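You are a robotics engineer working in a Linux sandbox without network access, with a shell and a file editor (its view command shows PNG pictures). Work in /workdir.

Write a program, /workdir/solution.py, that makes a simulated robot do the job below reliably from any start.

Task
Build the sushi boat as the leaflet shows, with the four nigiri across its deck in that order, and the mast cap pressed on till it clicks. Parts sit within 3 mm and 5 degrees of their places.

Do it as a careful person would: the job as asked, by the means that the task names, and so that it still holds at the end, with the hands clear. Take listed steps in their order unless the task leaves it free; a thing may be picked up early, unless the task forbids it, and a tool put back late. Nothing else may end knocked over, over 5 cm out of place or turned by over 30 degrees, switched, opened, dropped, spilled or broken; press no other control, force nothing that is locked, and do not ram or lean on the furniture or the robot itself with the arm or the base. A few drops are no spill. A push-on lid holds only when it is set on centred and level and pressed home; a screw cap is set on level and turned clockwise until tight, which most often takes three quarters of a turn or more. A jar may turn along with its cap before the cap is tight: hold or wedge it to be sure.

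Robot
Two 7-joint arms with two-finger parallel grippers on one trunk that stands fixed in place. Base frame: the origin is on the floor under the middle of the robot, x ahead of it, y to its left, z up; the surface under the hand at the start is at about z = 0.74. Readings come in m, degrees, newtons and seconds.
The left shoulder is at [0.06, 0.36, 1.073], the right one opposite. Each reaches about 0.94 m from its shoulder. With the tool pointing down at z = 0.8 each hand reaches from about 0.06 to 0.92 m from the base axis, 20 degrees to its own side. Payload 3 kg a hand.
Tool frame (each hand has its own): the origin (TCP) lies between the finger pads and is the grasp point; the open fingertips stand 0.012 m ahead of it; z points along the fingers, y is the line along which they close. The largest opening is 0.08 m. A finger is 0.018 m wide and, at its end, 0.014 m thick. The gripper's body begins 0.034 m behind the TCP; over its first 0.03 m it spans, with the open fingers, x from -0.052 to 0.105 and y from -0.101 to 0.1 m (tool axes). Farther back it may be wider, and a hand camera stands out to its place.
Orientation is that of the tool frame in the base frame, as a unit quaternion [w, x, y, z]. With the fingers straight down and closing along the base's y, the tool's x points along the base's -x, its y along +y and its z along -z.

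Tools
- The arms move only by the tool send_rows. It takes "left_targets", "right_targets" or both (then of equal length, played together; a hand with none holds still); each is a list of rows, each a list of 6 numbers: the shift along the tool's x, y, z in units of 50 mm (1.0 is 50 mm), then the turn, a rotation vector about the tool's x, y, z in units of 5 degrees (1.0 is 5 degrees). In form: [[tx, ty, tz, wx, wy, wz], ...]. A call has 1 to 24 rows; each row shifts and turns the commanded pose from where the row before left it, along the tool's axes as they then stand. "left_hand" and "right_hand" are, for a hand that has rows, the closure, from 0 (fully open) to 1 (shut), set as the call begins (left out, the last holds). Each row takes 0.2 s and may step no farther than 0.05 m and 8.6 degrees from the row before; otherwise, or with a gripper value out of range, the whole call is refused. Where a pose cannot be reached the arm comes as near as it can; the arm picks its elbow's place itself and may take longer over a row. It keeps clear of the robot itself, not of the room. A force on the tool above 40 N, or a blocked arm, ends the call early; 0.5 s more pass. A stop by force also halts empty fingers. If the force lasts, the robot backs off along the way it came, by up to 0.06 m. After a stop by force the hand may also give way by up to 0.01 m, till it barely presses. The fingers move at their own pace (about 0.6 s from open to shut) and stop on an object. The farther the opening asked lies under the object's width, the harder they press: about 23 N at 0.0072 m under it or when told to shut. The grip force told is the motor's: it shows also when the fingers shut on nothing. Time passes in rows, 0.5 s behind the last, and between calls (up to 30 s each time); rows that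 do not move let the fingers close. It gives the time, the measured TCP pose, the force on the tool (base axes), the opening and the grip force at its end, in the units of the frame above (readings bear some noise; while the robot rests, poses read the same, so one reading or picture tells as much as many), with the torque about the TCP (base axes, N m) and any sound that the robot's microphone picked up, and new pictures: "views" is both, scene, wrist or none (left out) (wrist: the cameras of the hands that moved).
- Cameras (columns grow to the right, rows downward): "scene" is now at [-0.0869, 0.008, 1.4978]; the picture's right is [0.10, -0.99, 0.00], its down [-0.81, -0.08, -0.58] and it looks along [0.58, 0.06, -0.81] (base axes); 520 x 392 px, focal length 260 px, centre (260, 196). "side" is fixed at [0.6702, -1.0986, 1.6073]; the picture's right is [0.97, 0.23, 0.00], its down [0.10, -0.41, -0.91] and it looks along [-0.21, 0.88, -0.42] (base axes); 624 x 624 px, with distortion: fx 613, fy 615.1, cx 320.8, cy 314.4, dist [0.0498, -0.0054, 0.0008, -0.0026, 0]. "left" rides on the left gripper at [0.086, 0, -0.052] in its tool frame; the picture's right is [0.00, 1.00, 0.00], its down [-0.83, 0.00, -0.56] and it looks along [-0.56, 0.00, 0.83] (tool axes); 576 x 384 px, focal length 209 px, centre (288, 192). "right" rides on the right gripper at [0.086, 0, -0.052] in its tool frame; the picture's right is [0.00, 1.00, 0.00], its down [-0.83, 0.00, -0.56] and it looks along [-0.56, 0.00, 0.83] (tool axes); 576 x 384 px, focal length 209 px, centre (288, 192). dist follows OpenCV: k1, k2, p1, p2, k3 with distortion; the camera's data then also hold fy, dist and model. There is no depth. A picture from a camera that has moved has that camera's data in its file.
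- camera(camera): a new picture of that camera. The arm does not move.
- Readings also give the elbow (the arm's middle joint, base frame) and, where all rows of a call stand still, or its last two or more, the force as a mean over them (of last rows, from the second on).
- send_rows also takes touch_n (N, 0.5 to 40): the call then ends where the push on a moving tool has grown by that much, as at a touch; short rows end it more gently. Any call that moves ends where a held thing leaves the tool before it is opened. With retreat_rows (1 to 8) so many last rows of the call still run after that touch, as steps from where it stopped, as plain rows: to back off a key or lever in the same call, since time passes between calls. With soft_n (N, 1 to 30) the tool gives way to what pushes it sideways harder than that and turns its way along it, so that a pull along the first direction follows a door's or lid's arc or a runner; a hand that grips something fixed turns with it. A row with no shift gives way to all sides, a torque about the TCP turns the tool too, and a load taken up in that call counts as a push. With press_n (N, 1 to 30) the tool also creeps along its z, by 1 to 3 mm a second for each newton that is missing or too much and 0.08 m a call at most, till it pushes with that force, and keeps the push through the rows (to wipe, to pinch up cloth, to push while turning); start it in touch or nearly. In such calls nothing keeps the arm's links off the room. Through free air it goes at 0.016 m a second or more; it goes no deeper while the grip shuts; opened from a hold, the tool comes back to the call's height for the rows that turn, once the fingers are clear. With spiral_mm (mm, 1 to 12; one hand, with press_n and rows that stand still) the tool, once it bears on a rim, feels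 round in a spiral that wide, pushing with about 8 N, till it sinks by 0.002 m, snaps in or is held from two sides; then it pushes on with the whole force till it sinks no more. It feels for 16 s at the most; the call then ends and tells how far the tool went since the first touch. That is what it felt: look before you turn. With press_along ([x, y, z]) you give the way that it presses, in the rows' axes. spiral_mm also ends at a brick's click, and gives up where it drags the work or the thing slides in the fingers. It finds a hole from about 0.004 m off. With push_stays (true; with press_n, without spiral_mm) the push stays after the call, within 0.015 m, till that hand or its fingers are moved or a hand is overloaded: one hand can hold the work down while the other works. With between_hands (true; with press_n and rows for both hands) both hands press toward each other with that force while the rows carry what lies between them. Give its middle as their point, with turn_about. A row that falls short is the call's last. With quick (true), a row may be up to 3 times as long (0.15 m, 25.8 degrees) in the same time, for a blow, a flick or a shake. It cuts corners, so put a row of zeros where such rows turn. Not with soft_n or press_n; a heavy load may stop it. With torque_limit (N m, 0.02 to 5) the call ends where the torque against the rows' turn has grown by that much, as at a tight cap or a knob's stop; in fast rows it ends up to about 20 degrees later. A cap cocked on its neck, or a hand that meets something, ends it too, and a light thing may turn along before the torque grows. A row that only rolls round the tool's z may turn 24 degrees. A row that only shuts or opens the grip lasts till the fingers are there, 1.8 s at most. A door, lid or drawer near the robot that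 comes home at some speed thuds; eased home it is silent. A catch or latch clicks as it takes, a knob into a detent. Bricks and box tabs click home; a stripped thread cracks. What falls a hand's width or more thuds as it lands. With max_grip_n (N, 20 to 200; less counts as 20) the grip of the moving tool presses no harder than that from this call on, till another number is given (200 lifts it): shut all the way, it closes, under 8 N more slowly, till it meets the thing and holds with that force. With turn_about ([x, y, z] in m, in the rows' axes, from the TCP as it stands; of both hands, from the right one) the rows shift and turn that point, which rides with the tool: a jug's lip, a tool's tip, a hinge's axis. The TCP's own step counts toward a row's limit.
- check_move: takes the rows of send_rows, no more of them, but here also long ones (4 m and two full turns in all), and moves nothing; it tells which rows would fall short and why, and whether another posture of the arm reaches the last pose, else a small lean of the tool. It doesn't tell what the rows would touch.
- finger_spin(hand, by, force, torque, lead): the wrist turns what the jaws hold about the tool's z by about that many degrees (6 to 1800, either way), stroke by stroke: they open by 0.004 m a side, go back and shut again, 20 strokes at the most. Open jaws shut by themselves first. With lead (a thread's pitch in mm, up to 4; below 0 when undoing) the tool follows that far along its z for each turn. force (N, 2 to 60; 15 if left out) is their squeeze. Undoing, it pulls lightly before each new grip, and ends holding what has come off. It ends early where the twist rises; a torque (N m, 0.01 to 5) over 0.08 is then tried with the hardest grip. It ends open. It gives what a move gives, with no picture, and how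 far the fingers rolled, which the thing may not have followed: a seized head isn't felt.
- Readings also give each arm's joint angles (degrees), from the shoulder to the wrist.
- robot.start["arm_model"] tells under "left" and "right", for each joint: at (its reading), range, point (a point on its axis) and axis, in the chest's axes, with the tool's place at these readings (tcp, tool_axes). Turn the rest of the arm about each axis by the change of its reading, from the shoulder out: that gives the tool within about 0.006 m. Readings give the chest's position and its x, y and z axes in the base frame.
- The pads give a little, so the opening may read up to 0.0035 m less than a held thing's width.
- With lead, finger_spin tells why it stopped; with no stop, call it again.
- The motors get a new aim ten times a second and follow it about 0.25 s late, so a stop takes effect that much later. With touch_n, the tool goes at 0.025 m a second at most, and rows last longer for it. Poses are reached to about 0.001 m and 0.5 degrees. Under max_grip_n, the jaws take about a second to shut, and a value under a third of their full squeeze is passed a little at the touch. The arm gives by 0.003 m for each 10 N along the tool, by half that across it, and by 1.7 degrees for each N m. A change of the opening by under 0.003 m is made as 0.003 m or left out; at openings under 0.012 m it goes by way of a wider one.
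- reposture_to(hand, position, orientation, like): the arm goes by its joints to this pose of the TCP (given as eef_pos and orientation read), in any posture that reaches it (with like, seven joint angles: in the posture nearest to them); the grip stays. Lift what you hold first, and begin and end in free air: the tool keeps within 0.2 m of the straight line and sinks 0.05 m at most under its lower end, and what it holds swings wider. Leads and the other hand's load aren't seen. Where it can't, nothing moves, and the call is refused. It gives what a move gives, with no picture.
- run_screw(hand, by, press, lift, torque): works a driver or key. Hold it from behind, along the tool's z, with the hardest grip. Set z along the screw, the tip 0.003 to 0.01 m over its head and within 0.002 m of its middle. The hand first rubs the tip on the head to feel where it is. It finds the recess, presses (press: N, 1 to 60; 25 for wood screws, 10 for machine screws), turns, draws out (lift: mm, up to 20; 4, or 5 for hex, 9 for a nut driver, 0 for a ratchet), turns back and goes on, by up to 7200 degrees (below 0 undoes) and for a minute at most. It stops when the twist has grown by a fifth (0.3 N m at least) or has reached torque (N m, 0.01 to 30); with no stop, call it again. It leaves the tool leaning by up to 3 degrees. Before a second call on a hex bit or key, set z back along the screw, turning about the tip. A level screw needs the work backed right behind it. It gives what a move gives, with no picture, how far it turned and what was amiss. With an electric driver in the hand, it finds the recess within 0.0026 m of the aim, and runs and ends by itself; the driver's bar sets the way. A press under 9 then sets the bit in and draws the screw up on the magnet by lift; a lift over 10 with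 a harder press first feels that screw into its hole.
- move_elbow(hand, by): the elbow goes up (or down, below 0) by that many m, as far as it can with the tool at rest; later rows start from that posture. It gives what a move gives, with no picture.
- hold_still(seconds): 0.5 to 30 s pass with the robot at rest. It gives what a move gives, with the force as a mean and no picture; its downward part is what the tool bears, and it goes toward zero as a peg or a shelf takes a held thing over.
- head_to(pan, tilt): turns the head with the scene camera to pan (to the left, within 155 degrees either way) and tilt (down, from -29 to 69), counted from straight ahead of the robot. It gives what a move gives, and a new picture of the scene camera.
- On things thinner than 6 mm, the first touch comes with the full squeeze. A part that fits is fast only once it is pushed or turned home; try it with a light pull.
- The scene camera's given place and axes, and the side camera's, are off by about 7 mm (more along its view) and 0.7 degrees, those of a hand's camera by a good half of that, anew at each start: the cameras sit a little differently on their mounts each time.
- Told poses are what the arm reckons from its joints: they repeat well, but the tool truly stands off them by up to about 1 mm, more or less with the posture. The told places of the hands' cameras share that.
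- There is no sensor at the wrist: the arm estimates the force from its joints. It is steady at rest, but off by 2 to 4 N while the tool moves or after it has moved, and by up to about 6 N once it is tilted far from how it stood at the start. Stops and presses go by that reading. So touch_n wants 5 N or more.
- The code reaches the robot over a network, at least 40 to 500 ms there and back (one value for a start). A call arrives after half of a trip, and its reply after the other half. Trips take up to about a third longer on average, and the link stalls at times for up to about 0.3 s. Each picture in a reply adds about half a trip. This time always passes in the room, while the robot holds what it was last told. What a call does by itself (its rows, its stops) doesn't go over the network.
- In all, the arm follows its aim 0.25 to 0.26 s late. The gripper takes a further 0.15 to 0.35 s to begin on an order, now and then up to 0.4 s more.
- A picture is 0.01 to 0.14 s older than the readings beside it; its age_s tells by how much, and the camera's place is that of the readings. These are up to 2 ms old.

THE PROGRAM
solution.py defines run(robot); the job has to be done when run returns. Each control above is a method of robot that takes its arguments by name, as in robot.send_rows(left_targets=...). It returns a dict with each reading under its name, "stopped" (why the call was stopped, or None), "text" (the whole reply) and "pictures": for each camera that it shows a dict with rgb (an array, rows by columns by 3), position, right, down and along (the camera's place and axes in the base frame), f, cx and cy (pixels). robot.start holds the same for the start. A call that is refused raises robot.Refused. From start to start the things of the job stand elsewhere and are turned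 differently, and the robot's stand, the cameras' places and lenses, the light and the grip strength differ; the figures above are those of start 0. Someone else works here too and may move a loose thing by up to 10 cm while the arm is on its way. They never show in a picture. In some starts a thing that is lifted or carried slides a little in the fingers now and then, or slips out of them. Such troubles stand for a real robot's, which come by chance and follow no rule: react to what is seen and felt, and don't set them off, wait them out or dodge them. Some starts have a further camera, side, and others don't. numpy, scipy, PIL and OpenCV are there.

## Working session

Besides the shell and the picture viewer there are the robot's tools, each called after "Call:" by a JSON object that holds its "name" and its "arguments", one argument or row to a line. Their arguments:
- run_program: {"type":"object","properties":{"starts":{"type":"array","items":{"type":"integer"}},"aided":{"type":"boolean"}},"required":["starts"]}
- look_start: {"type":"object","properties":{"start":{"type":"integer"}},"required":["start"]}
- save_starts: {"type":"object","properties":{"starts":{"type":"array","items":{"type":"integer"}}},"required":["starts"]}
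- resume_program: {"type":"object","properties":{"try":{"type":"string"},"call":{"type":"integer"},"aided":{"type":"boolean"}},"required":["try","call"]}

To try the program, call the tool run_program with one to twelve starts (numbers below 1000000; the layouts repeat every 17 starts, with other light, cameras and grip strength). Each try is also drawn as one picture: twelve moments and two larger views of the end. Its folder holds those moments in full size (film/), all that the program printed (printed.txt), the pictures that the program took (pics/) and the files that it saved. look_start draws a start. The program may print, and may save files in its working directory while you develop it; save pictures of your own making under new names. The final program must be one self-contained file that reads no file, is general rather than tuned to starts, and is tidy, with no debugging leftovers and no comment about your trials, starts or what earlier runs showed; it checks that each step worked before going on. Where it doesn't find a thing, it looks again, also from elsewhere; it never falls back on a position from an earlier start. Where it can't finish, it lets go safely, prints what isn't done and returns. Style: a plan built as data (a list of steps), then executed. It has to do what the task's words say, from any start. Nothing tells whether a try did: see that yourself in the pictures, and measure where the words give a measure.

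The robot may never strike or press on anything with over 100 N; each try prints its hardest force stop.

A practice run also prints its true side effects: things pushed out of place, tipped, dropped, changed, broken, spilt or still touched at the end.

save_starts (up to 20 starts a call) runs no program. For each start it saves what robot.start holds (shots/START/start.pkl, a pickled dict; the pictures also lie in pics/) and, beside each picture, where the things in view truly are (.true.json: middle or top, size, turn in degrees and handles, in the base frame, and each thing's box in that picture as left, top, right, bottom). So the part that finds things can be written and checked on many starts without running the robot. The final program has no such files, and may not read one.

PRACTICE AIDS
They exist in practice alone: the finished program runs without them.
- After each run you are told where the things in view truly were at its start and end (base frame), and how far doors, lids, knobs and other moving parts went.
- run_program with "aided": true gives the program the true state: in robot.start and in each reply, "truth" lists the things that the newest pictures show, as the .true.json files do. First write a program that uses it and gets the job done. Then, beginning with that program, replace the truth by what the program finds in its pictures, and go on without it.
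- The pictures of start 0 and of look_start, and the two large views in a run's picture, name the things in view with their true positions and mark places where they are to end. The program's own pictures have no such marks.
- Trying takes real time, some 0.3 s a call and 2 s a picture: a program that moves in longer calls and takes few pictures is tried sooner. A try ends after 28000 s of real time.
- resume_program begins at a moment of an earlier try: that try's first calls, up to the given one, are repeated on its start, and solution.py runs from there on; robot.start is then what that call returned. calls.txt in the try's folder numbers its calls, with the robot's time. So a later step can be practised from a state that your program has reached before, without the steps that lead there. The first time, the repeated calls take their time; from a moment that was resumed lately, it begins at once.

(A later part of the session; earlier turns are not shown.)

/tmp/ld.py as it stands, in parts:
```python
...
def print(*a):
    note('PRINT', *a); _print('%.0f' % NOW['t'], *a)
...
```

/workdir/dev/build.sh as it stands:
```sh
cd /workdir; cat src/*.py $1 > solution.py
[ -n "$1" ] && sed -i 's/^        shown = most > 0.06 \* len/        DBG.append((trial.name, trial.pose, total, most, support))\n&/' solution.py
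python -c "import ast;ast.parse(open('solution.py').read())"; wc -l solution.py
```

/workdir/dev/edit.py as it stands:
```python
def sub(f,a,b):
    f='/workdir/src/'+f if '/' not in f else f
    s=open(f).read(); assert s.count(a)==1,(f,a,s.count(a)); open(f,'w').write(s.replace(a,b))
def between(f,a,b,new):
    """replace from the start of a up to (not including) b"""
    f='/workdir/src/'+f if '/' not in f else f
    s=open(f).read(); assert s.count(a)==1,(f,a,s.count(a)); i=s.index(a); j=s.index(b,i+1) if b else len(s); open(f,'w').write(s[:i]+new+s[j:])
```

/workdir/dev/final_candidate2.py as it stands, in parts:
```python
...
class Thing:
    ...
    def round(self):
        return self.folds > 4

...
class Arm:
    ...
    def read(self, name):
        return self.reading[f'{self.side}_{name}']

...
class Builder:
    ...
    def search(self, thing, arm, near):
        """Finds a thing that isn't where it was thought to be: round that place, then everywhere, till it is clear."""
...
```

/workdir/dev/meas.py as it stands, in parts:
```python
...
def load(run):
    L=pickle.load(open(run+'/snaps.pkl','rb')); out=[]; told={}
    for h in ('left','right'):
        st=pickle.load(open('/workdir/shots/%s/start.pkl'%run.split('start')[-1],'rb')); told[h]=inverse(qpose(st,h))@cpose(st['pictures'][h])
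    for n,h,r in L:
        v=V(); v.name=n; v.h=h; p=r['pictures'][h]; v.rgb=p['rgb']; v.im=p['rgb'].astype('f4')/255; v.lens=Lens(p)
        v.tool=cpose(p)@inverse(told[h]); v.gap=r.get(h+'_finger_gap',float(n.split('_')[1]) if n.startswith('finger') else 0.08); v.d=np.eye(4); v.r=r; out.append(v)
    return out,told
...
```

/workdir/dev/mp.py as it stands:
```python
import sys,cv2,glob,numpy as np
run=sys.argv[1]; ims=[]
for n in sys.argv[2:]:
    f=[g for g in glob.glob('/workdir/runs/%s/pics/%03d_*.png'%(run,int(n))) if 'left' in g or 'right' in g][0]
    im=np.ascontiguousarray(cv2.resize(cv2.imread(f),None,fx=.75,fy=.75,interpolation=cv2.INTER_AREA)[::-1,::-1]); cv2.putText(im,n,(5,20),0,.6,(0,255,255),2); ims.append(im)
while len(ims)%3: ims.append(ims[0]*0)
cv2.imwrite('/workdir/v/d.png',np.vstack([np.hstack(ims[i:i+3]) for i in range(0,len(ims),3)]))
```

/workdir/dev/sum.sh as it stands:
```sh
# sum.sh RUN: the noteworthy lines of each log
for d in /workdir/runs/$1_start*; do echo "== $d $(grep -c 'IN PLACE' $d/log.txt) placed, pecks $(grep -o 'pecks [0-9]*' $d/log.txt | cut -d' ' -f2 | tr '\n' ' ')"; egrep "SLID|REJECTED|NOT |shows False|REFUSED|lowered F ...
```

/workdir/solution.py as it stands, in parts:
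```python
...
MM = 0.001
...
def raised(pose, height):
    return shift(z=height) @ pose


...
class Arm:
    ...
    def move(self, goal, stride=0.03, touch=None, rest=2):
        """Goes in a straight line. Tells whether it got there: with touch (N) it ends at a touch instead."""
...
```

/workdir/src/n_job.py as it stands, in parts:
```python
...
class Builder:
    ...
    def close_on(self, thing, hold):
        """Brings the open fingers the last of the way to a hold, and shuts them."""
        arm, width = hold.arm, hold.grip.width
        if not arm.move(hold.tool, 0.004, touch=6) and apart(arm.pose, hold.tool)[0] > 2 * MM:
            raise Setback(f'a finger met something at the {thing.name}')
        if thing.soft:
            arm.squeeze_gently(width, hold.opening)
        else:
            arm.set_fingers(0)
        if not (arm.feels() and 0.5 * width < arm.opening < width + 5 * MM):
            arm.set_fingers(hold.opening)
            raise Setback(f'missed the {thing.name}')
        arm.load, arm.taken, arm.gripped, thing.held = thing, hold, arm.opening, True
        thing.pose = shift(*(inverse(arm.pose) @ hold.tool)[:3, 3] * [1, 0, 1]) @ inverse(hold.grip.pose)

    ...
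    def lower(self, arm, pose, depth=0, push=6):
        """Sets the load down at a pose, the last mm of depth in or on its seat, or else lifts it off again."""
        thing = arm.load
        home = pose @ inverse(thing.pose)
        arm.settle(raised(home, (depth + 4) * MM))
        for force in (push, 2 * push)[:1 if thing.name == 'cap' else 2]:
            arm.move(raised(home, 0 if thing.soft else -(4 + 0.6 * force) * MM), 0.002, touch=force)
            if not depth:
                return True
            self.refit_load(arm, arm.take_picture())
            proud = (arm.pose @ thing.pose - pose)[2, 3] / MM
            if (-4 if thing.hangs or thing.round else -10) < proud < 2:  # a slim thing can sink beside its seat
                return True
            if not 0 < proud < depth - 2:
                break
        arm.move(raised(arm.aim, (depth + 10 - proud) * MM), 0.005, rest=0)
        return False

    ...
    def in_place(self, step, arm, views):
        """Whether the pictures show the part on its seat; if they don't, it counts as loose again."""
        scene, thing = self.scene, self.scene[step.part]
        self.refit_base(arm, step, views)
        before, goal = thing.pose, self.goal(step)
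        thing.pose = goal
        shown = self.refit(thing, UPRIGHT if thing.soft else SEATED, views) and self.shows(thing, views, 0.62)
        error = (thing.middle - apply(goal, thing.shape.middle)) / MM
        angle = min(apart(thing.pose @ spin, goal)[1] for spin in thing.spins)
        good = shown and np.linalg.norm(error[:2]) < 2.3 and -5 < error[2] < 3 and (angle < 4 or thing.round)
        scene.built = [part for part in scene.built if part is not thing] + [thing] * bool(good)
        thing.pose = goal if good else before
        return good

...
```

Call:
{"name": "run_program", "arguments": {
  "starts": [178,179,180,181,182,183,184,185]
}}

```text
start 178: the program ran to its end; ended at 1421 s after 754 calls; force stops 0; side effects: none; picture: runs/049_start178/film.png
truly, at the start (base frame, m): boat hull middle [0.625, 0.108, 0.782], turned 87.0 degrees; bamboo deck middle [0.453, 0.06, 0.754], turned -93.0 degrees; boat cabin middle [0.714, 0.416, 0.763], turned 43.0 degrees; cabin roof middle [0.583, 0.539, 0.756], turned -123.0 degrees; boat railing middle [0.376, 0.067, 0.752], turned 91.0 degrees; boat railing middle [0.535, -0.331, 0.752], turned -177.0 degrees; boat mast middle [0.575, -0.235, 0.834], turned -90.0 degrees; boat sail middle [0.66, -0.197, 0.809], turned -90.0 degrees; tuna nigiri middle [0.55, 0.453, 0.753], turned 22.0 degrees; omelette nigiri middle [0.48, 0.55, 0.765], turned 66.0 degrees; prawn nigiri middle [0.359, 0.364, 0.754], turned 132.0 degrees; mackerel nigiri middle [0.392, 0.486, 0.76], turned -124.0 degrees; mast cap middle [0.447, -0.143, 0.749], turned 44.0 degrees; sushi slate middle [0.446, 0.441, 0.746], turned -100.0 degrees; sushi boat leaflet middle [0.868, 0.184, 0.873], turned -90.0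 degrees
truly, at the end (base frame, m): boat hull middle [0.625, 0.108, 0.782], turned 87.0 degrees; bamboo deck middle [0.622, 0.062, 0.794], turned -93.0 degrees; boat cabin middle [0.614, -0.086, 0.815], turned -3.0 degrees; cabin roof middle [0.613, -0.086, 0.846], turned 87.0 degrees; boat railing middle [0.684, 0.059, 0.804], turned 87.0 degrees; boat railing middle [0.561, 0.066, 0.804], turned 87.0 degrees; boat mast middle [0.632, 0.222, 0.87], turned 87.0 degrees; boat sail middle [0.632, 0.222, 0.903], turned -93.0 degrees; tuna nigiri middle [0.618, -0.007, 0.805], turned 87.0 degrees; omelette nigiri middle [0.622, 0.04, 0.805], turned 87.0 degrees; prawn nigiri middle [0.623, 0.084, 0.805], turned -93.0 degrees; mackerel nigiri middle [0.626, 0.131, 0.805], turned 87.0 degrees; mast cap middle [0.631, 0.222, 0.965], turned 157.0 degrees; sushi slate middle [0.446, 0.441, 0.746], turned -100.0 degrees
Setback: the cap is no longer there

start 179: the program ran to its end; ended at 1292 s after 734 calls; force stops 0; side effects: none; picture: runs/049_start179/film.png
truly, at the start (base frame, m): boat hull middle [0.508, -0.026, 0.782], turned -92.0 degrees; bamboo deck middle [0.338, -0.013, 0.754], turned -103.0 degrees; boat cabin middle [0.649, 0.39, 0.763], turned -65.0 degrees; cabin roof middle [0.315, 0.415, 0.756], turned -178.0 degrees; boat railing middle [0.303, -0.366, 0.752], turned -76.0 degrees; boat railing middle [0.389, -0.274, 0.752], turned -98.0 degrees; boat mast middle [0.475, -0.385, 0.834], turned -90.0 degrees; boat sail middle [0.56, -0.347, 0.809], turned -90.0 degrees; tuna nigiri middle [0.431, 0.405, 0.753], turned 87.0 degrees; omelette nigiri middle [0.352, 0.198, 0.765], turned 112.0 degrees; prawn nigiri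 middle [0.283, 0.255, 0.753], turned -168.0 degrees; mackerel nigiri middle [0.598, 0.26, 0.753], turned 14.0 degrees; mast cap middle [0.636, 0.034, 0.749], turned -151.0 degrees; sushi boat leaflet middle [0.79, 0.03, 0.873], turned -89.0 degrees; sushi slate middle [0.36, 0.25, 0.746], turned -90.0 degrees
truly, at the end (base frame, m): boat hull middle [0.509, -0.026, 0.782], turned -93.0 degrees; bamboo deck middle [0.51, 0.019, 0.794], turned -93.0 degrees; boat cabin middle [0.517, 0.167, 0.815], turned -93.0 degrees; cabin roof middle [0.517, 0.167, 0.846], turned -93.0 degrees; boat railing middle [0.45, 0.023, 0.804], turned -93.0 degrees; boat railing middle [0.572, 0.018, 0.804], turned -93.0 degrees; boat mast middle [0.503, -0.14, 0.87], turned 178.0 degrees; boat sail middle [0.503, -0.14, 0.903], turned -92.0 degrees; tuna nigiri middle [0.514, 0.088, 0.805], turned 88.0 degrees; omelette nigiri middle [0.511, 0.041, 0.805], turned 87.0 degrees; prawn nigiri middle [0.51, -0.003, 0.805], turned 87.0 degrees; mackerel nigiri middle [0.508, -0.049, 0.805], turned 88.0 degrees; mast cap middle [0.503, -0.14, 0.965], turned 7.0 degrees; sushi slate middle [0.36, 0.25, 0.746], turned -90.0 degrees

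start 180: the program ran to its end; ended at 1499 s after 739 calls; force stops 0; side effects: none; picture: runs/049_start180/film.png
truly, at the start (base frame, m): boat hull middle [0.555, 0.074, 0.782], turned -90.0 degrees; bamboo deck middle [0.397, 0.109, 0.754], turned 92.0 degrees; boat cabin middle [0.56, 0.353, 0.763], turned 10.0 degrees; cabin roof middle [0.533, 0.514, 0.756], turned 99.0 degrees; boat railing middle [0.361, -0.234, 0.752], turned -58.0 degrees; boat railing middle [0.677, -0.033, 0.752], turned -97.0 degrees; boat mast middle [0.525, -0.285, 0.834], turned -90.0 degrees; boat sail middle [0.61, -0.247, 0.809], turned -90.0 degrees; tuna nigiri middle [0.463, 0.365, 0.761], turned 62.0 degrees; omelette nigiri middle [0.633, 0.467, 0.753], turned -32.0 degrees; prawn nigiri middle [0.379, 0.356, 0.765], turned 121.0 degrees; mackerel nigiri middle [0.348, 0.466, 0.753], turned 13.0 degrees; mast cap middle [0.35, -0.039, 0.749], turned 179.0 degrees; sushi slate middle [0.402, 0.355, 0.746], turned -97.0 degrees
truly, at the end (base frame, m): boat hull middle [0.555, 0.074, 0.782], turned -90.0 degrees; bamboo deck middle [0.555, 0.121, 0.794], turned -90.0 degrees; boat cabin middle [0.555, 0.268, 0.815], turned -90.0 degrees; cabin roof middle [0.555, 0.268, 0.846], turned -180.0 degrees; boat railing middle [0.493, 0.119, 0.804], turned 90.0 degrees; boat railing middle [0.617, 0.121, 0.804], turned 90.0 degrees; boat mast middle [0.555, -0.04, 0.87], turned -90.0 degrees; boat sail middle [0.556, -0.04, 0.903], turned -90.0 degrees; tuna nigiri middle [0.555, 0.189, 0.805], turned 90.0 degrees; omelette nigiri middle [0.555, 0.143, 0.805], turned -90.0 degrees; prawn nigiri middle [0.555, 0.097, 0.805], turned -90.0 degrees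; mackerel nigiri middle [0.555, 0.051, 0.805], turned 90.0 degrees; mast cap middle [0.555, -0.04, 0.965], turned 25.0 degrees; sushi slate middle [0.403, 0.355, 0.746], turned -97.0 degrees
Setback: a finger met something at the mackerel

start 181: the program ran to its end; ended at 1261 s after 669 calls; force stops 0; side effects: none; picture: runs/049_start181/film.png
truly, at the start (base frame, m): boat hull middle [0.545, -0.039, 0.782], turned -94.0 degrees; bamboo deck middle [0.323, -0.015, 0.754], turned -85.0 degrees; boat cabin middle [0.473, 0.296, 0.763], turned -7.0 degrees; cabin roof middle [0.636, 0.282, 0.756], turned 54.0 degrees; boat railing middle [0.399, -0.284, 0.752], turned -86.0 degrees; boat railing middle [0.341, -0.256, 0.752], turned 80.0 degrees; boat mast middle [0.475, -0.385, 0.834], turned -90.0 degrees; boat sail middle [0.56, -0.347, 0.809], turned -90.0 degrees; tuna nigiri middle [0.339, 0.43, 0.753], turned 43.0 degrees; omelette nigiri middle [0.498, 0.423, 0.753], turned 166.0 degrees; prawn nigiri middle [0.374, 0.143, 0.765], turned 172.0 degrees; mackerel nigiri middle [0.329, 0.178, 0.765], turned -168.0 degrees; mast cap middle [0.462, -0.44, 0.749], turned -44.0 degrees; sushi slate middle [0.365, 0.26, 0.746], turned -99.0 degrees; sushi boat leaflet middle [0.789, -0.007, 0.873], turned -84.0 degrees
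truly, at the end (base frame, m): boat hull middle [0.545, -0.039, 0.782], turned -94.0 degrees; bamboo deck middle [0.548, 0.006, 0.794], turned 86.0 degrees; boat cabin middle [0.559, 0.154, 0.815], turned -4.0 degrees; cabin roof middle [0.559, 0.154, 0.846], turned 176.0 degrees; boat railing middle [0.61, 0.003, 0.804], turned -94.0 degrees; boat railing middle [0.487, 0.012, 0.804], turned 86.0 degrees; boat mast middle [0.537, -0.153, 0.87], turned 176.0 degrees; boat sail middle [0.536, -0.153, 0.903], turned -94.0 degrees; tuna nigiri middle [0.553, 0.075, 0.805], turned 86.0 degrees; omelette nigiri middle [0.55, 0.029, 0.805], turned 86.0 degrees; prawn nigiri middle [0.547, -0.016, 0.805], turned -94.0 degrees; mackerel nigiri middle [0.543, -0.063, 0.805], turned -94.0 degrees; mast cap middle [0.537, -0.153, 0.965], turned -19.0 degrees; sushi slate middle [0.365, 0.26, 0.746], turned -99.0 degrees

start 182: the program ran to its end; ended at 1663 s after 800 calls; force stops 0; side effects: none; picture: runs/049_start182/film.png
truly, at the start (base frame, m): boat hull middle [0.505, 0.024, 0.782], turned -90.0 degrees; bamboo deck middle [0.343, 0.052, 0.754], turned -97.0 degrees; boat cabin middle [0.635, 0.281, 0.763], turned -43.0 degrees; cabin roof middle [0.61, 0.47, 0.756], turned -8.0 degrees; boat railing middle [0.326, -0.152, 0.752], turned -56.0 degrees; boat railing middle [0.368, -0.353, 0.752], turned 50.0 degrees; boat mast middle [0.475, -0.335, 0.834], turned -90.0 degrees; boat sail middle [0.56, -0.297, 0.809], turned -90.0 degrees; tuna nigiri middle [0.385, 0.34, 0.765], turned 83.0 degrees; omelette nigiri middle [0.3, 0.361, 0.76], turned -127.0 degrees; prawn nigiri middle [0.29, 0.262, 0.753], turned -3.0 degrees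; mackerel nigiri middle [0.464, 0.366, 0.753], turned -50.0 degrees; mast cap middle [0.635, -0.03, 0.749], turned -165.0 degrees; sushi boat leaflet middle [0.775, -0.046, 0.873], turned -92.0 degrees; sushi slate middle [0.36, 0.3, 0.746], turned -90.0 degrees
truly, at the end (base frame, m): boat hull middle [0.505, 0.024, 0.782], turned -90.0 degrees; bamboo deck middle [0.505, 0.07, 0.794], turned 90.0 degrees; boat cabin middle [0.505, 0.218, 0.815], turned 90.0 degrees; cabin roof middle [0.505, 0.219, 0.846], turned 90.0 degrees; boat railing middle [0.443, 0.069, 0.804], turned 90.0 degrees; boat railing middle [0.567, 0.07, 0.804], turned 90.0 degrees; boat mast middle [0.505, -0.09, 0.87], turned 90.0 degrees; boat sail middle [0.505, -0.089, 0.903], turned -90.0 degrees; tuna nigiri middle [0.505, 0.138, 0.805], turned 90.0 degrees; omelette nigiri middle [0.505, 0.091, 0.805], turned -90.0 degrees; prawn nigiri middle [0.505, 0.047, 0.805], turned 90.0 degrees; mackerel nigiri middle [0.505, 0.001, 0.805], turned -90.0 degrees; mast cap middle [0.505, -0.09, 0.965], turned 4.0 degrees; sushi slate middle [0.36, 0.3, 0.746], turned -90.0 degrees
Setback: the omelette has slipped

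start 183: the program ran to its end; ended at 1748 s after 876 calls; force stops 0; side effects: none; picture: runs/049_start183/film.png
truly, at the start (base frame, m): boat hull middle [0.531, 0.057, 0.782], turned -94.0 degrees; bamboo deck middle [0.351, 0.06, 0.754], turned -79.0 degrees; boat cabin middle [0.449, 0.476, 0.763], turned 77.0 degrees; cabin roof middle [0.658, 0.438, 0.756], turned -173.0 degrees; boat railing middle [0.635, -0.357, 0.752], turned 28.0 degrees; boat railing middle [0.388, -0.263, 0.752], turned 110.0 degrees; boat mast middle [0.475, -0.285, 0.834], turned -90.0 degrees; boat sail middle [0.56, -0.247, 0.809], turned -90.0 degrees; tuna nigiri middle [0.431, 0.332, 0.753], turned -43.0 degrees; omelette nigiri middle [0.283, 0.282, 0.753], turned -178.0 degrees; prawn nigiri middle [0.607, 0.346, 0.753], turned -40.0 degrees; mackerel nigiri middle [0.354, 0.501, 0.753], turned 17.0 degrees; sushi boat leaflet middle [0.788, 0.026, 0.873], turned -95.0 degrees; sushi slate middle [0.351, 0.321, 0.746], turned -92.0 degrees
truly, at the end (base frame, m): boat hull middle [0.531, 0.057, 0.782], turned -95.0 degrees; bamboo deck middle [0.534, 0.103, 0.794], turned -95.0 degrees; boat cabin middle [0.547, 0.251, 0.815], turned 175.0 degrees; cabin roof middle [0.547, 0.251, 0.846], turned -95.0 degrees; boat railing middle [0.596, 0.098, 0.804], turned 86.0 degrees; boat railing middle [0.474, 0.108, 0.804], turned 86.0 degrees; boat mast middle [0.522, -0.057, 0.87], turned 176.0 degrees; boat sail middle [0.522, -0.056, 0.903], turned -94.0 degrees; tuna nigiri middle [0.541, 0.172, 0.805], turned 85.0 degrees; omelette nigiri middle [0.537, 0.126, 0.805], turned -95.0 degrees; prawn nigiri middle [0.533, 0.081, 0.805], turned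 -94.0 degrees; mackerel nigiri middle [0.529, 0.033, 0.805], turned -95.0 degrees; sushi slate middle [0.351, 0.321, 0.746], turned -92.0 degrees
Setback: a finger met something at the tuna
Setback: stopped in row 4 (right hand): the held thing left the tool; the commanded pose is now the measured one
Setback: stopped in row 4 (right hand): the held thing left the tool; the commanded pose is now the measured one
Setback: stopped in row 5 (left hand): the held thing left the tool; the commanded pose is now the measured one

start 184: the program ran to its end; ended at 1383 s after 750 calls; force stops 0; side effects: none; picture: runs/049_start184/film.png
truly, at the start (base frame, m): boat hull middle [0.667, 0.007, 0.782], turned -89.0 degrees; bamboo deck middle [0.468, 0.025, 0.754], turned 98.0 degrees; boat cabin middle [0.742, 0.344, 0.763], turned -46.0 degrees; cabin roof middle [0.652, 0.448, 0.756], turned -102.0 degrees; boat railing middle [0.409, -0.261, 0.752], turned -114.0 degrees; boat railing middle [0.502, -0.382, 0.752], turned 80.0 degrees; boat mast middle [0.575, -0.335, 0.834], turned -90.0 degrees; boat sail middle [0.66, -0.297, 0.809], turned -90.0 degrees; tuna nigiri middle [0.386, 0.439, 0.753], turned -159.0 degrees; omelette nigiri middle [0.381, 0.333, 0.753], turned -150.0 degrees; prawn nigiri middle [0.538, 0.299, 0.753], turned 23.0 degrees; mackerel nigiri middle [0.462, 0.434, 0.76], turned -165.0 degrees; mast cap middle [0.494, -0.25, 0.749], turned -146.0 degrees; sushi slate middle [0.46, 0.3, 0.746], turned -90.0 degrees
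truly, at the end (base frame, m): boat hull middle [0.667, 0.007, 0.782], turned -89.0 degrees; bamboo deck middle [0.666, 0.052, 0.794], turned 91.0 degrees; boat cabin middle [0.665, 0.201, 0.815], turned -179.0 degrees; cabin roof middle [0.665, 0.201, 0.846], turned -89.0 degrees; boat railing middle [0.605, 0.052, 0.804], turned -89.0 degrees; boat railing middle [0.728, 0.053, 0.804], turned 90.0 degrees; boat mast middle [0.668, -0.107, 0.87], turned -89.0 degrees; boat sail middle [0.669, -0.107, 0.903], turned -89.0 degrees; tuna nigiri middle [0.666, 0.121, 0.805], turned 91.0 degrees; omelette nigiri middle [0.667, 0.076, 0.805], turned 91.0 degrees; prawn nigiri middle [0.667, 0.03, 0.805], turned 91.0 degrees; mackerel nigiri middle [0.668, -0.015, 0.805], turned 90.0 degrees; mast cap middle [0.668, -0.107, 0.965], turned 130.0 degrees; sushi slate middle [0.46, 0.3, 0.746], turned -90.0 degrees
Setback: stopped in row 7 (right hand): the held thing left the tool; the commanded pose is now the measured one
Setback: stopped (left hand): the held thing left the tool; the commanded pose is now the measured one
Setback: stopped in row 4 (left hand): the held thing left the tool; the commanded pose is now the measured one

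start 185: the program ran to its end; ended at 1257 s after 768 calls; force stops 0; side effects: none; picture: runs/049_start185/film.png
truly, at the start (base frame, m): boat hull middle [0.618, -0.05, 0.782], turned -86.0 degrees; bamboo deck middle [0.443, 0.008, 0.754], turned -78.0 degrees; boat cabin middle [0.582, 0.47, 0.763], turned 164.0 degrees; cabin roof middle [0.68, 0.405, 0.756], turned 6.0 degrees; boat railing middle [0.401, -0.282, 0.752], turned -76.0 degrees; boat railing middle [0.476, -0.291, 0.752], turned -101.0 degrees; boat mast middle [0.575, -0.385, 0.834], turned -90.0 degrees; boat sail middle [0.66, -0.347, 0.809], turned -90.0 degrees; tuna nigiri middle [0.557, 0.231, 0.753], turned -87.0 degrees; omelette nigiri middle [0.428, 0.392, 0.753], turned 126.0 degrees; prawn nigiri middle [0.379, 0.298, 0.753], turned -143.0 degrees; mackerel nigiri middle [0.422, 0.167, 0.765], turned 70.0 degrees; mast cap middle [0.667, -0.458, 0.749], turned -3.0 degrees; sushi slate middle [0.46, 0.25, 0.746], turned -90.0 degrees; sushi boat leaflet middle [0.861, -0.1, 0.873], turned -81.0 degrees
truly, at the end (base frame, m): boat hull middle [0.618, -0.05, 0.782], turned -86.0 degrees; bamboo deck middle [0.615, -0.004, 0.794], turned 94.0 degrees; boat cabin middle [0.606, 0.144, 0.815], turned -86.0 degrees; cabin roof middle [0.606, 0.144, 0.846], turned 4.0 degrees; boat railing middle [0.554, -0.008, 0.804], turned 94.0 degrees; boat railing middle [0.677, 0.001, 0.804], turned -86.0 degrees; boat mast middle [0.625, -0.164, 0.87], turned -176.0 degrees; boat sail middle [0.625, -0.164, 0.903], turned -86.0 degrees; tuna nigiri middle [0.61, 0.065, 0.805], turned -86.0 degrees; omelette nigiri middle [0.614, 0.019, 0.805], turned 94.0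 degrees; prawn nigiri middle [0.616, -0.026, 0.805], turned -86.0 degrees; mackerel nigiri middle [0.62, -0.072, 0.805], turned 94.0 degrees; mast cap middle [0.625, -0.164, 0.965], turned -32.0 degrees; sushi slate middle [0.46, 0.25, 0.746], turned -90.0 degrees
Setback: stopped in row 5 (left hand): the held thing left the tool; the commanded pose is now the measured one
Setback: stopped in row 4 (left hand): the held thing left the tool; the commanded pose is now the measured one
Setback: stopped in row 4 (left hand): the held thing left the tool; the commanded pose is now the measured one
```

```bash
cd /workdir; ls runs/049_start183/film | tr '\n' ' '; ls runs/049_start183/pics | grep png | sort -n | tail -8 | tr '\n' ' '; python - <<'E'
import cv2
im=cv2.imread('/workdir/runs/049_start183/film.png'); cv2.imwrite('/workdir/v/e.png',im[600:])
E
```

```text
00_0s.png 01_49s.png 02_117s.png 03_185s.png 04_260s.png 05_407s.png 06_571s.png 07_843s.png 08_988s.png 09_1215s.png 10_1421s.png 11_1748s.png 904_right.png 908_right.png 914_left.png 916_left.png 918_left.png 930_left.png 933_left.png 936_left.png 
```

View /workdir/v/e.png

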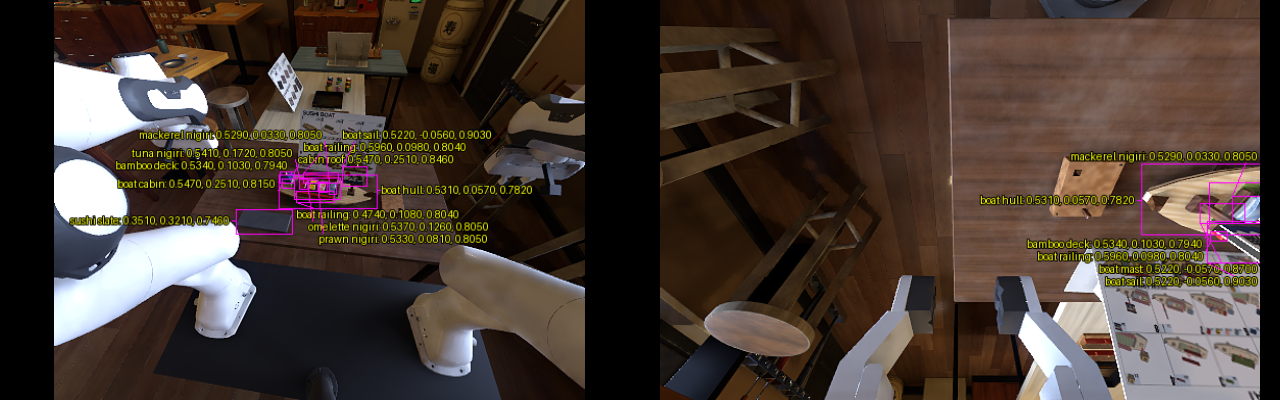

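```bash
cd /workdir && python dev/mp.py 049_start183 916 918 930 && python - <<'E'
import cv2,numpy as np
ims=[cv2.imread('/workdir/runs/049_start183/pics/%d_left.png'%n)[::-1,::-1] for n in (918,933)]
cv2.imwrite('/workdir/v/d.png',np.hstack(ims))
E
cat runs/049_start183/printed.txt | cut -c1-100
```

```text
Setback: a finger met something at the tuna
Setback: stopped in row 4 (right hand): the held thing left the tool; the commanded pose is now the 
Setback: stopped in row 4 (right hand): the held thing left the tool; the commanded pose is now the 
Setback: stopped in row 5 (left hand): the held thing left the tool; the commanded pose is now the m
```

View /workdir/v/d.png

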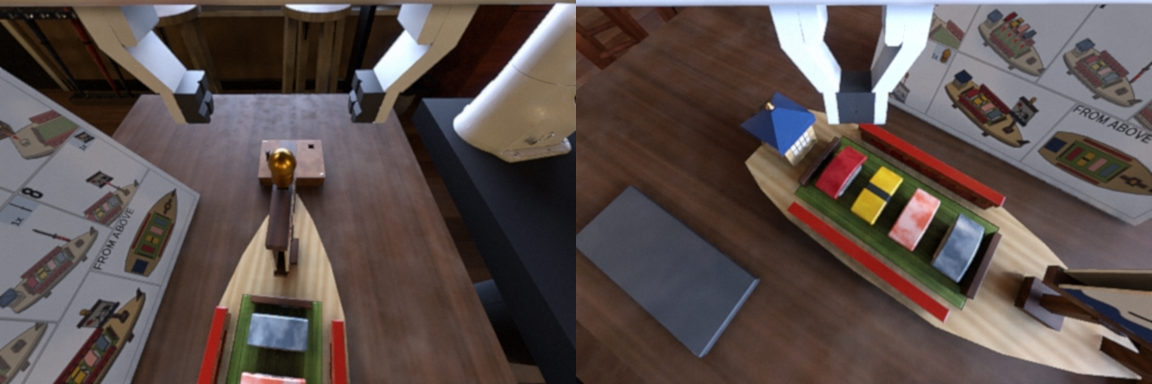

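```bash
cd /workdir && for f in runs/04[0-6]_*/log.txt; do grep -h -B3 -A4 "PRINT.*left the tool" $f | grep -E "gap|squeezed|PRINT|held |SHED" | sed -E 's/ yaw[^ ]* tilt[^ ]*//g; s/; the commanded.*//; s/PRINT Setback: stopped//' | cut -c1-95 | sed "s|^|${f:5:12} |"; done | grep -v "stop:" | head -60; grep -n -A22 "def squeeze_gently" src/j_arm.py | head -10
```

```text
042_start106  397.7   gap44.0 force39.9 in hand [0.1 -0.0 0.6 0.0 0.0 -0.0]
042_start106  399.8  (left hand): the held thing left the tool
042_start106  400.9  #49 cabin ASKEW gap0.0 held 0.08 err[6.5 -79.8 68.5]
042_start106  400.9 SHED cabin gap0.0
042_start116  817.3  #88 omelette  held 0.63 err[-0.1 -0.6 1.9]
042_start116  824.9  in row 5 (left hand): the held thing left the tool
042_start116  826.0  #90 omelette  held 0.65 err[0.1 -0.3 1.2]
042_start116  840.3  #91 omelette  held 0.27 err[-0.2 -0.3 2.9] SLID 0.85 [-3.1 0.0 3.5 0.7 1.1 0.1] err[-0.
042_start116  850.5  #95 omelette  held 0.82 err[-0.6 -2.1 -1.1]
042_start116  857.9  in row 4 (left hand): the held thing left the tool
042_start116  859.2  #97 omelette  held 0.14 err[-0.2 -2.3 0.7] SLID 0.83 [-0.3 -0.2 1.6 0.4 1.4 0.1] err[-0
042_start116  875.6  #98 omelette  held 0.85 err[-0.3 -2.1 -0.6]
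042_start84/  296.0   gap11.0 force42.7 in hand [0.1 0.1 -0.2 0.0 -0.0 -0.0]
042_start84/  298.1  in row 5 (right hand): the held thing left the tool
042_start84/  299.0  #38 other railing ASKEW gap0.0 held 0.09 
042_start84/  299.0 SHED other railing gap0.0
045_start124  428.7   gap53.6 force34.8 in hand [-0.4 -0.0 -0.5 0.0 -0.0 0.0]
045_start124  431.5  (left hand): the held thing left the tool
045_start124  432.3  #60 roof ASKEW gap0.0 held 0.08 err[-1.0 0.7 101.5]
045_start124  432.3 SHED roof gap0.0
045_start124  584.7   gap59.7 force2.6 in hand [0.2 -0.0 -0.4 0.0 -0.0 -0.0]
045_start124  588.7  (left hand): the held thing left the tool
045_start124  589.5  #76 tuna  held 0.72 err[0.0 -0.6 2.0]
045_start124  603.8  #77 tuna  held 0.54 err[0.4 0.5 2.5] SLID 0.91 [-1.7 -0.2 2.1 0.4 -2.8 -0.0] err[0.2 -0
045_start131  728.2  #81 omelette  held 0.83 err[0.6 -1.2 0.3]
045_start131  734.6  in row 5 (right hand): the held thing left the tool
045_start131  736.3  #82 omelette  held 0.97 err[0.6 -0.3 0.3]
045_start131  740.9  #83 omelette  held 0.89 err[0.2 -0.6 -0.2]
046_start138 1220.1  #158 mackerel  held 0.47 err[1.3 -1.0 2.9] SLID 0.86 [1.0 0.1 2.2 -0.4 -0.9 0.2] err[1.
046_start138 1227.1  in row 5 (left hand): the held thing left the tool
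046_start138 1228.0  #159 mackerel  held 0.66 err[0.9 -0.8 0.2]
046_start138 1232.6  #160 mackerel  held 0.80 err[1.8 -1.0 -0.4]
046_start147 1588.4  in row 5 (right hand): the held thing left the tool
046_start147 1589.3  #160 cap ASKEW gap0.0 held 0.00 err[1.9 -2.6 21.7]
046_start147 1589.3 SHED cap gap0.0
046_start151  827.0  #95 prawn  held 0.57 err[0.3 0.0 1.0]
046_start151  832.5  in row 4 (left hand): the held thing left the tool
046_start151  833.5  #97 prawn  held 0.82 err[0.1 -0.1 0.4]
046_start151  847.4  #98 prawn  held 0.68 err[0.2 0.2 0.6]
046_start151  857.8  #102 prawn  held 0.53 err[0.4 -0.2 1.4]
046_start151  865.1  in row 5 (left hand): the held thing left the tool
046_start151  866.1  #104 prawn  held 0.72 err[-0.4 -0.7 -0.5]
046_start151  880.0  #105 prawn  held 0.70 err[-0.4 -0.4 -0.4]
046_start151 1387.1  #169 mackerel  held 0.90 err[-0.2 -0.1 0.8]
046_start151 1394.3  in row 4 (left hand): the held thing left the tool
046_start151 1395.3  #170 mackerel  held 0.88 err[-0.8 0.2 0.3]
046_start151 1400.6  #171 mackerel  held 0.30 err[-0.5 -0.2 1.9] SLID 0.92 [0.1 0.1 1.5 -0.3 -0.5 -0.1] err[
113:    def squeeze_gently(self, width, opening):
114-        """The jaws bite hard on a thing that is much wider than asked, so each try asks just a little less."""
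115-        for depth in np.arange(-0.3, 5.5, 0.3):
116-            self.set_fingers(width - depth * MM)
117-            if self.feels(1.1):
118-                return
119-            self.set_fingers(opening)
120-
121-    def press(self, force, rows=10):
122-        """Pushes along the fingers with this force (N)."""
```

```bash
cd /workdir && awk '$1>=795 && $1<=892' runs/046_start151/log.txt | sed -E 's/ yaw[^ ]* tilt[^ ]*//g; s/; the commanded.*//' | grep -v "hull\|PRINT" | cut -c1-150; awk '$2>=826 && $2<=835' runs/046_start151/calls.txt
```

```text
 795.6  #90 prawn  held 0.82 err[-0.1 -0.1 0.4]
 795.6   gap59.4 force2.2 in hand [-0.2 0.0 0.0 -0.0 0.0 0.0]
 795.6 INSERT prawn call 408
 813.5  #91 prawn  held 0.78 err[-0.4 0.1 0.4]
 820.3  #93 prawn  held 0.79 err[0.2 -0.1 0.9]
 827.0  #95 prawn  held 0.57 err[0.3 0.0 1.0]
 832.5   stop: stopped in row 4 (left hand): the held thing left the tool;  heard None F [-1.2 -0.8 2.9]
 832.5 RECOVER
 833.5  #97 prawn  held 0.82 err[0.1 -0.1 0.4]
 836.2 INSERT prawn call 431
 847.4  #98 prawn  held 0.68 err[0.2 0.2 0.6]
 851.1  #100 prawn  held 0.64 err[-0.5 -0.6 1.1]
 857.8  #102 prawn  held 0.53 err[0.4 -0.2 1.4]
 865.1   stop: stopped in row 5 (left hand): the held thing left the tool;  heard None F [-0.1 0.0 3.4]
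 865.1 RECOVER
 866.1  #104 prawn  held 0.72 err[-0.4 -0.7 -0.5]
 868.8 INSERT prawn call 451
 880.0  #105 prawn  held 0.70 err[-0.4 -0.4 -0.4]
 886.5  #107 prawn  held 0.76 err[-0.7 -0.6 -0.2]
426 827.0 s send_rows
427 829.5 s send_rows
428 831.1 s send_rows
429 832.5 s send_rows
430 833.5 s send_rows
```

```bash
cd /workdir && export OMP_NUM_THREADS=1; cat > dev/q43.py <<'E'
import re,glob,numpy as np,collections
rows=[]
for f in sorted(glob.glob('runs/04[0-6]*/log.txt')):
    L=open(f).read().split('\n')
    for i,l in enumerate(L):
        m=re.search(r'RELEASE (tuna|omelette|prawn|mackerel)',l)
        if not m or 'PARK' in ''.join(L[max(0,i-6):i]): continue
        n=m[1]
        for j in range(i+1,min(i+9,len(L))):
            k=re.search(r'#\d+ %s  [\d.]+>[\d.]+ +\[(.*?)\] err\[(.*?)\]'%n,L[j])
            if k:
                d=np.array(k[1].split(),float); e=np.array(k[2].split(),float)
                rows.append((np.hypot(*d[:2]),np.hypot(*(d-np.r_[e,0,0,0])[:2]),n,f[5:-8],L[i][:7],d[:2],e[:2],d[5])); break
a=np.array([r[:2] for r in rows]); print(len(a),'seen',np.percentile(a[:,0],[50,90,97,100]).round(1),'true',np.percentile(a[:,1],[50,90,97,100]).round(1))
E_=np.array([r[6] for r in rows]); print('measure err mean',E_.mean(0).round(2),'sd',E_.std(0).round(2))
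for n in ('tuna','omelette','prawn','mackerel'):
    D=np.array([r[5] for r in rows if r[2]==n]); print(n,D.mean(0).round(2),D.std(0).round(2))
for r in sorted(rows,key=lambda r:-max(r[:2]))[:8]: print('%.1f %.1f'%r[:2],*r[2:])
E
python dev/q43.py
```

```text
104 seen [0.6 1.  1.8 2.5] true [0.9 1.6 2.2 3.1]
measure err mean [ 0.01 -0.27] sd [0.62 0.75]
tuna [-0.13 -0.31] [0.41 0.74]
omelette [-0.04 -0.25] [0.31 0.66]
prawn [-0.05 -0.21] [0.3  0.49]
mackerel [-0.04 -0.37] [0.36 0.6 ]
0.9 3.1 omelette 046_start145  783.1  [ 0.3 -0.9] [0.3 2.2] 0.3
2.4 2.7 tuna 045_start125  735.8  [-0.9 -2.2] [-0.   0.3] 0.2
1.2 2.6 tuna 046_start137  603.1  [-0.5  1.1] [-0.6 -1.5] 0.0
2.5 2.2 omelette 046_start143 1806.9  [-0.3 -2.5] [ 0.1 -0.3] 0.2
2.1 0.9 mackerel 046_start137  876.6  [ 0.2 -2.1] [-0.4 -1.4] -0.1
0.3 2.1 tuna 045_start119  678.3  [0.  0.3] [-0.9  2.2] -0.6
0.7 2.1 omelette 046_start145 1837.4  [ 0.4 -0.6] [0.3 1.5] -0.1
1.0 2.0 mackerel 045_start119  940.2  [-0. -1.] [1.1 0.7] -0.2
```

```bash
cd /workdir && export OMP_NUM_THREADS=1; cat > dev/q44.py <<'E'
import glob,pickle,numpy as np
out=[]
for d in sorted(glob.glob('runs/04[0-6]_*')):
    fs=sorted(glob.glob(d+'/views*.pkl'))
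    if not fs: continue
    T={}
    for v in pickle.load(open(fs[-1],'rb'))[-8:]:
        for t in v['truth'] or []: T[t['name']]=t
    try: c={k:np.array(T[k]['centre'])*1000 for k in ('boat hull','boat mast','boat cabin','cabin roof','boat sail','bamboo deck')}
    except KeyError: continue
    if abs(c['boat sail'][2]-903)>3: continue
    ax=(c['boat mast']+c['boat sail']-c['boat cabin']-c['cabin roof'])[:2]; ax/=np.linalg.norm(ax); ay=np.array([-ax[1],ax[0]])
    o=np.mean([c['boat hull'][:2]-46*ax,c['boat mast'][:2]-160*ax,c['boat cabin'][:2]+148*ax,c['cabin roof'][:2]+148*ax],axis=0)
    r=[((np.array(T[n]['centre'][:2])*1000-o)@ax-x,(np.array(T[n]['centre'][:2])*1000-o)@ay) for n,x in (('tuna nigiri',-69),('omelette nigiri',-23),('prawn nigiri',23),('mackerel nigiri',69),('bamboo deck',0))]
    out.append(r); 
    if np.linalg.norm(r,axis=1).max()>1.7: print(d,np.round(r,1).tolist())
out=np.array(out); print(len(out),'mean',out.mean(0).round(2).tolist(),'\nsd',out.std(0).round(2).tolist()); print(T['tuna nigiri'])
E
python dev/q44.py; grep -n "PEG\b.*=\|SOCKET.*=" src/e_parts.py | head -3
```

```text
runs/042_start111 [[0.9, 0.7], [-0.0, 0.7], [-2.0, 0.7], [0.1, -0.1], [0.0, -0.2]]
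runs/045_start124 [[-1.9, -0.5], [-1.5, 0.2], [-1.3, -1.0], [0.0, -0.4], [-0.4, -0.5]]
runs/045_start127 [[0.9, 0.5], [2.0, 0.1], [0.0, 0.5], [1.1, 0.1], [1.0, 0.3]]
runs/046_start143 [[-0.2, -0.1], [2.0, -0.1], [0.1, 0.5], [0.4, -0.7], [0.1, -0.4]]
24 mean [[0.13, -0.01], [0.11, -0.02], [-0.17, 0.04], [-0.02, 0.02], [-0.06, -0.17]] 
sd [[0.81, 0.44], [0.89, 0.34], [0.75, 0.46], [0.76, 0.55], [0.57, 0.48]]
{'name': 'tuna nigiri', 'centre': [0.61, 0.065, 0.805], 'size': [0.027, 0.06, 0.026], 'yaw': 94.0, 'tilt': 0, 'foot_top_z': [0.792, 0.818]}
6:SOCKET, PEG, PIN_X, PIN_Y = 160, -148, 75, 61.6
```

```bash
cd /workdir && for x in "046_start143 1775 1850" "045_start125 705 790"; do set -- $x; awk -v a=$2 -v b=$3 '$1>=a && $1<=b' runs/$1/log.txt | sed -E 's/ tilt[^ ]*//g; s/; the commanded.*//' | grep -v "hull\|PRINT\|shows" | cut -c1-170 | head -14; echo; done
```

```text
1788.3  #186 omelette  held 0.30 err[0.2 -0.3 1.4] yaw-0.5 SLID 0.94 [-1.7 -0.2 1.8 0.2 0.1 -0.1] err[0.5 1.4 -0.4] yaw-0.4
1795.3  #188 omelette  held 0.96 err[0.4 1.6 -0.0] yaw0.0
1803.3  #190 omelette  held 0.94 err[0.5 1.2 -0.1] yaw0.3
1806.9   lowered True pecks 1 at [-0.2 -0.2 -0.1 -0.1 0.1 0.0]
1806.9 RELEASE omelette F [0.4 -0.5 -0.7]
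1820.1  #193 omelette  0.53>0.75  [-0.3 -2.5 0.3 0.0 -0.0 0.2] err[0.1 -0.3 0.3] yaw0.4
1820.1 NOT IN PLACE omelette
1845.7  #195 omelette  0.29>0.72  [-0.2 -2.1 0.3 0.0 -0.0 0.2] err[0.2 -0.4 0.5] yaw0.4
1845.7 IN PLACE omelette
1845.7 INSPECT call 909

 718.1  #74 tuna  held 0.90 err[0.6 2.3 -1.0] yaw0.2
 725.0  #76 tuna  held 0.93 err[1.0 2.7 -0.9] yaw-0.6
 731.7  #78 tuna  held 0.95 err[1.1 2.2 -0.6] yaw-0.7
 735.8   lowered True pecks 1 at [-0.1 0.1 -0.0 -0.2 0.3 -0.0]
 735.8 RELEASE tuna F [-0.9 0.0 0.2]
 750.0  #81 tuna  0.34>0.78  [-0.9 -2.2 0.0 -0.0 -0.0 0.2] err[-0.0 0.3 0.4] yaw0.5
 750.0 NOT IN PLACE tuna
 777.1  #83 tuna  0.39>0.66  [-1.2 -2.7 0.3 0.0 0.0 0.3] err[-0.2 -0.5 1.1] yaw0.6
 777.1 NOT IN PLACE tuna
```

```bash
cd /workdir && cat > /tmp/e.py <<'E'
exec(open('dev/edit.py').read())
sub('n_job.py','''        for force in (push, 2 * push)[:1 if thing.name == 'cap' else 2]:
            arm.move(raised(home, 0 if thing.soft else -(4 + 0.6 * force) * MM), 0.002, touch=force)
''','''        if thing.soft:
            with suppress(Setback):  # so light a grip may lose its load as that lands
                arm.move(home, 0.002, touch=push)
            return True
        for force in (push, 2 * push)[:1 if thing.name == 'cap' else 2]:
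            arm.move(raised(home, -(4 + 0.6 * force) * MM), 0.002, touch=force)
''')
sub('n_job.py','''        good = shown and np.linalg.norm(error[:2]) < 2.3 and -5 < error[2] < 3 and (angle < 4 or thing.round)
''','''        near = np.linalg.norm(error[:2]) < (1.9 if thing.soft else 2.3) and -5 < error[2] < 3
        good = shown and near and (angle < 4 or thing.round)
''')
E
python /tmp/e.py; bash dev/build.sh && awk 'length>120{print FILENAME":"FNR}' solution.py; python dev/unused.py; md5sum solution.py && cp solution.py dev/final_candidate3.py; grep -c "" runs/046_start151/log.txt; grep -h -B2 "PRINT.*left the tool" runs/04[2-6]*/log.txt | grep -c "in row"; for r in 046_start151:1394.3 046_start138:1227.1 045_start131:734.6 042_start116:824.9 042_start116:857.9; do t=${r#*:}; awk -v t=$t '$2>t-8 && $2<=t+0.01 {printf "%s ", $2} END{print ""}' runs/${r%:*}/calls.txt; done
```

```text
2304 solution.py
unused ['__getitem__', '__init__', '__str__', 'run']
survey {'step'}
undefined set()
1838c8756b2b7b388bfcd41d7010f543  solution.py
427
18
1387.1 1389.5 1391.2 1392.8 1394.3 
1219.2 1220.1 1222.7 1224.1 1225.6 1227.1 
727.4 728.2 730.3 731.7 733.1 734.6 
817.3 819.9 821.6 823.3 824.9 
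850.5 852.7 854.4 856.3 857.9 
```

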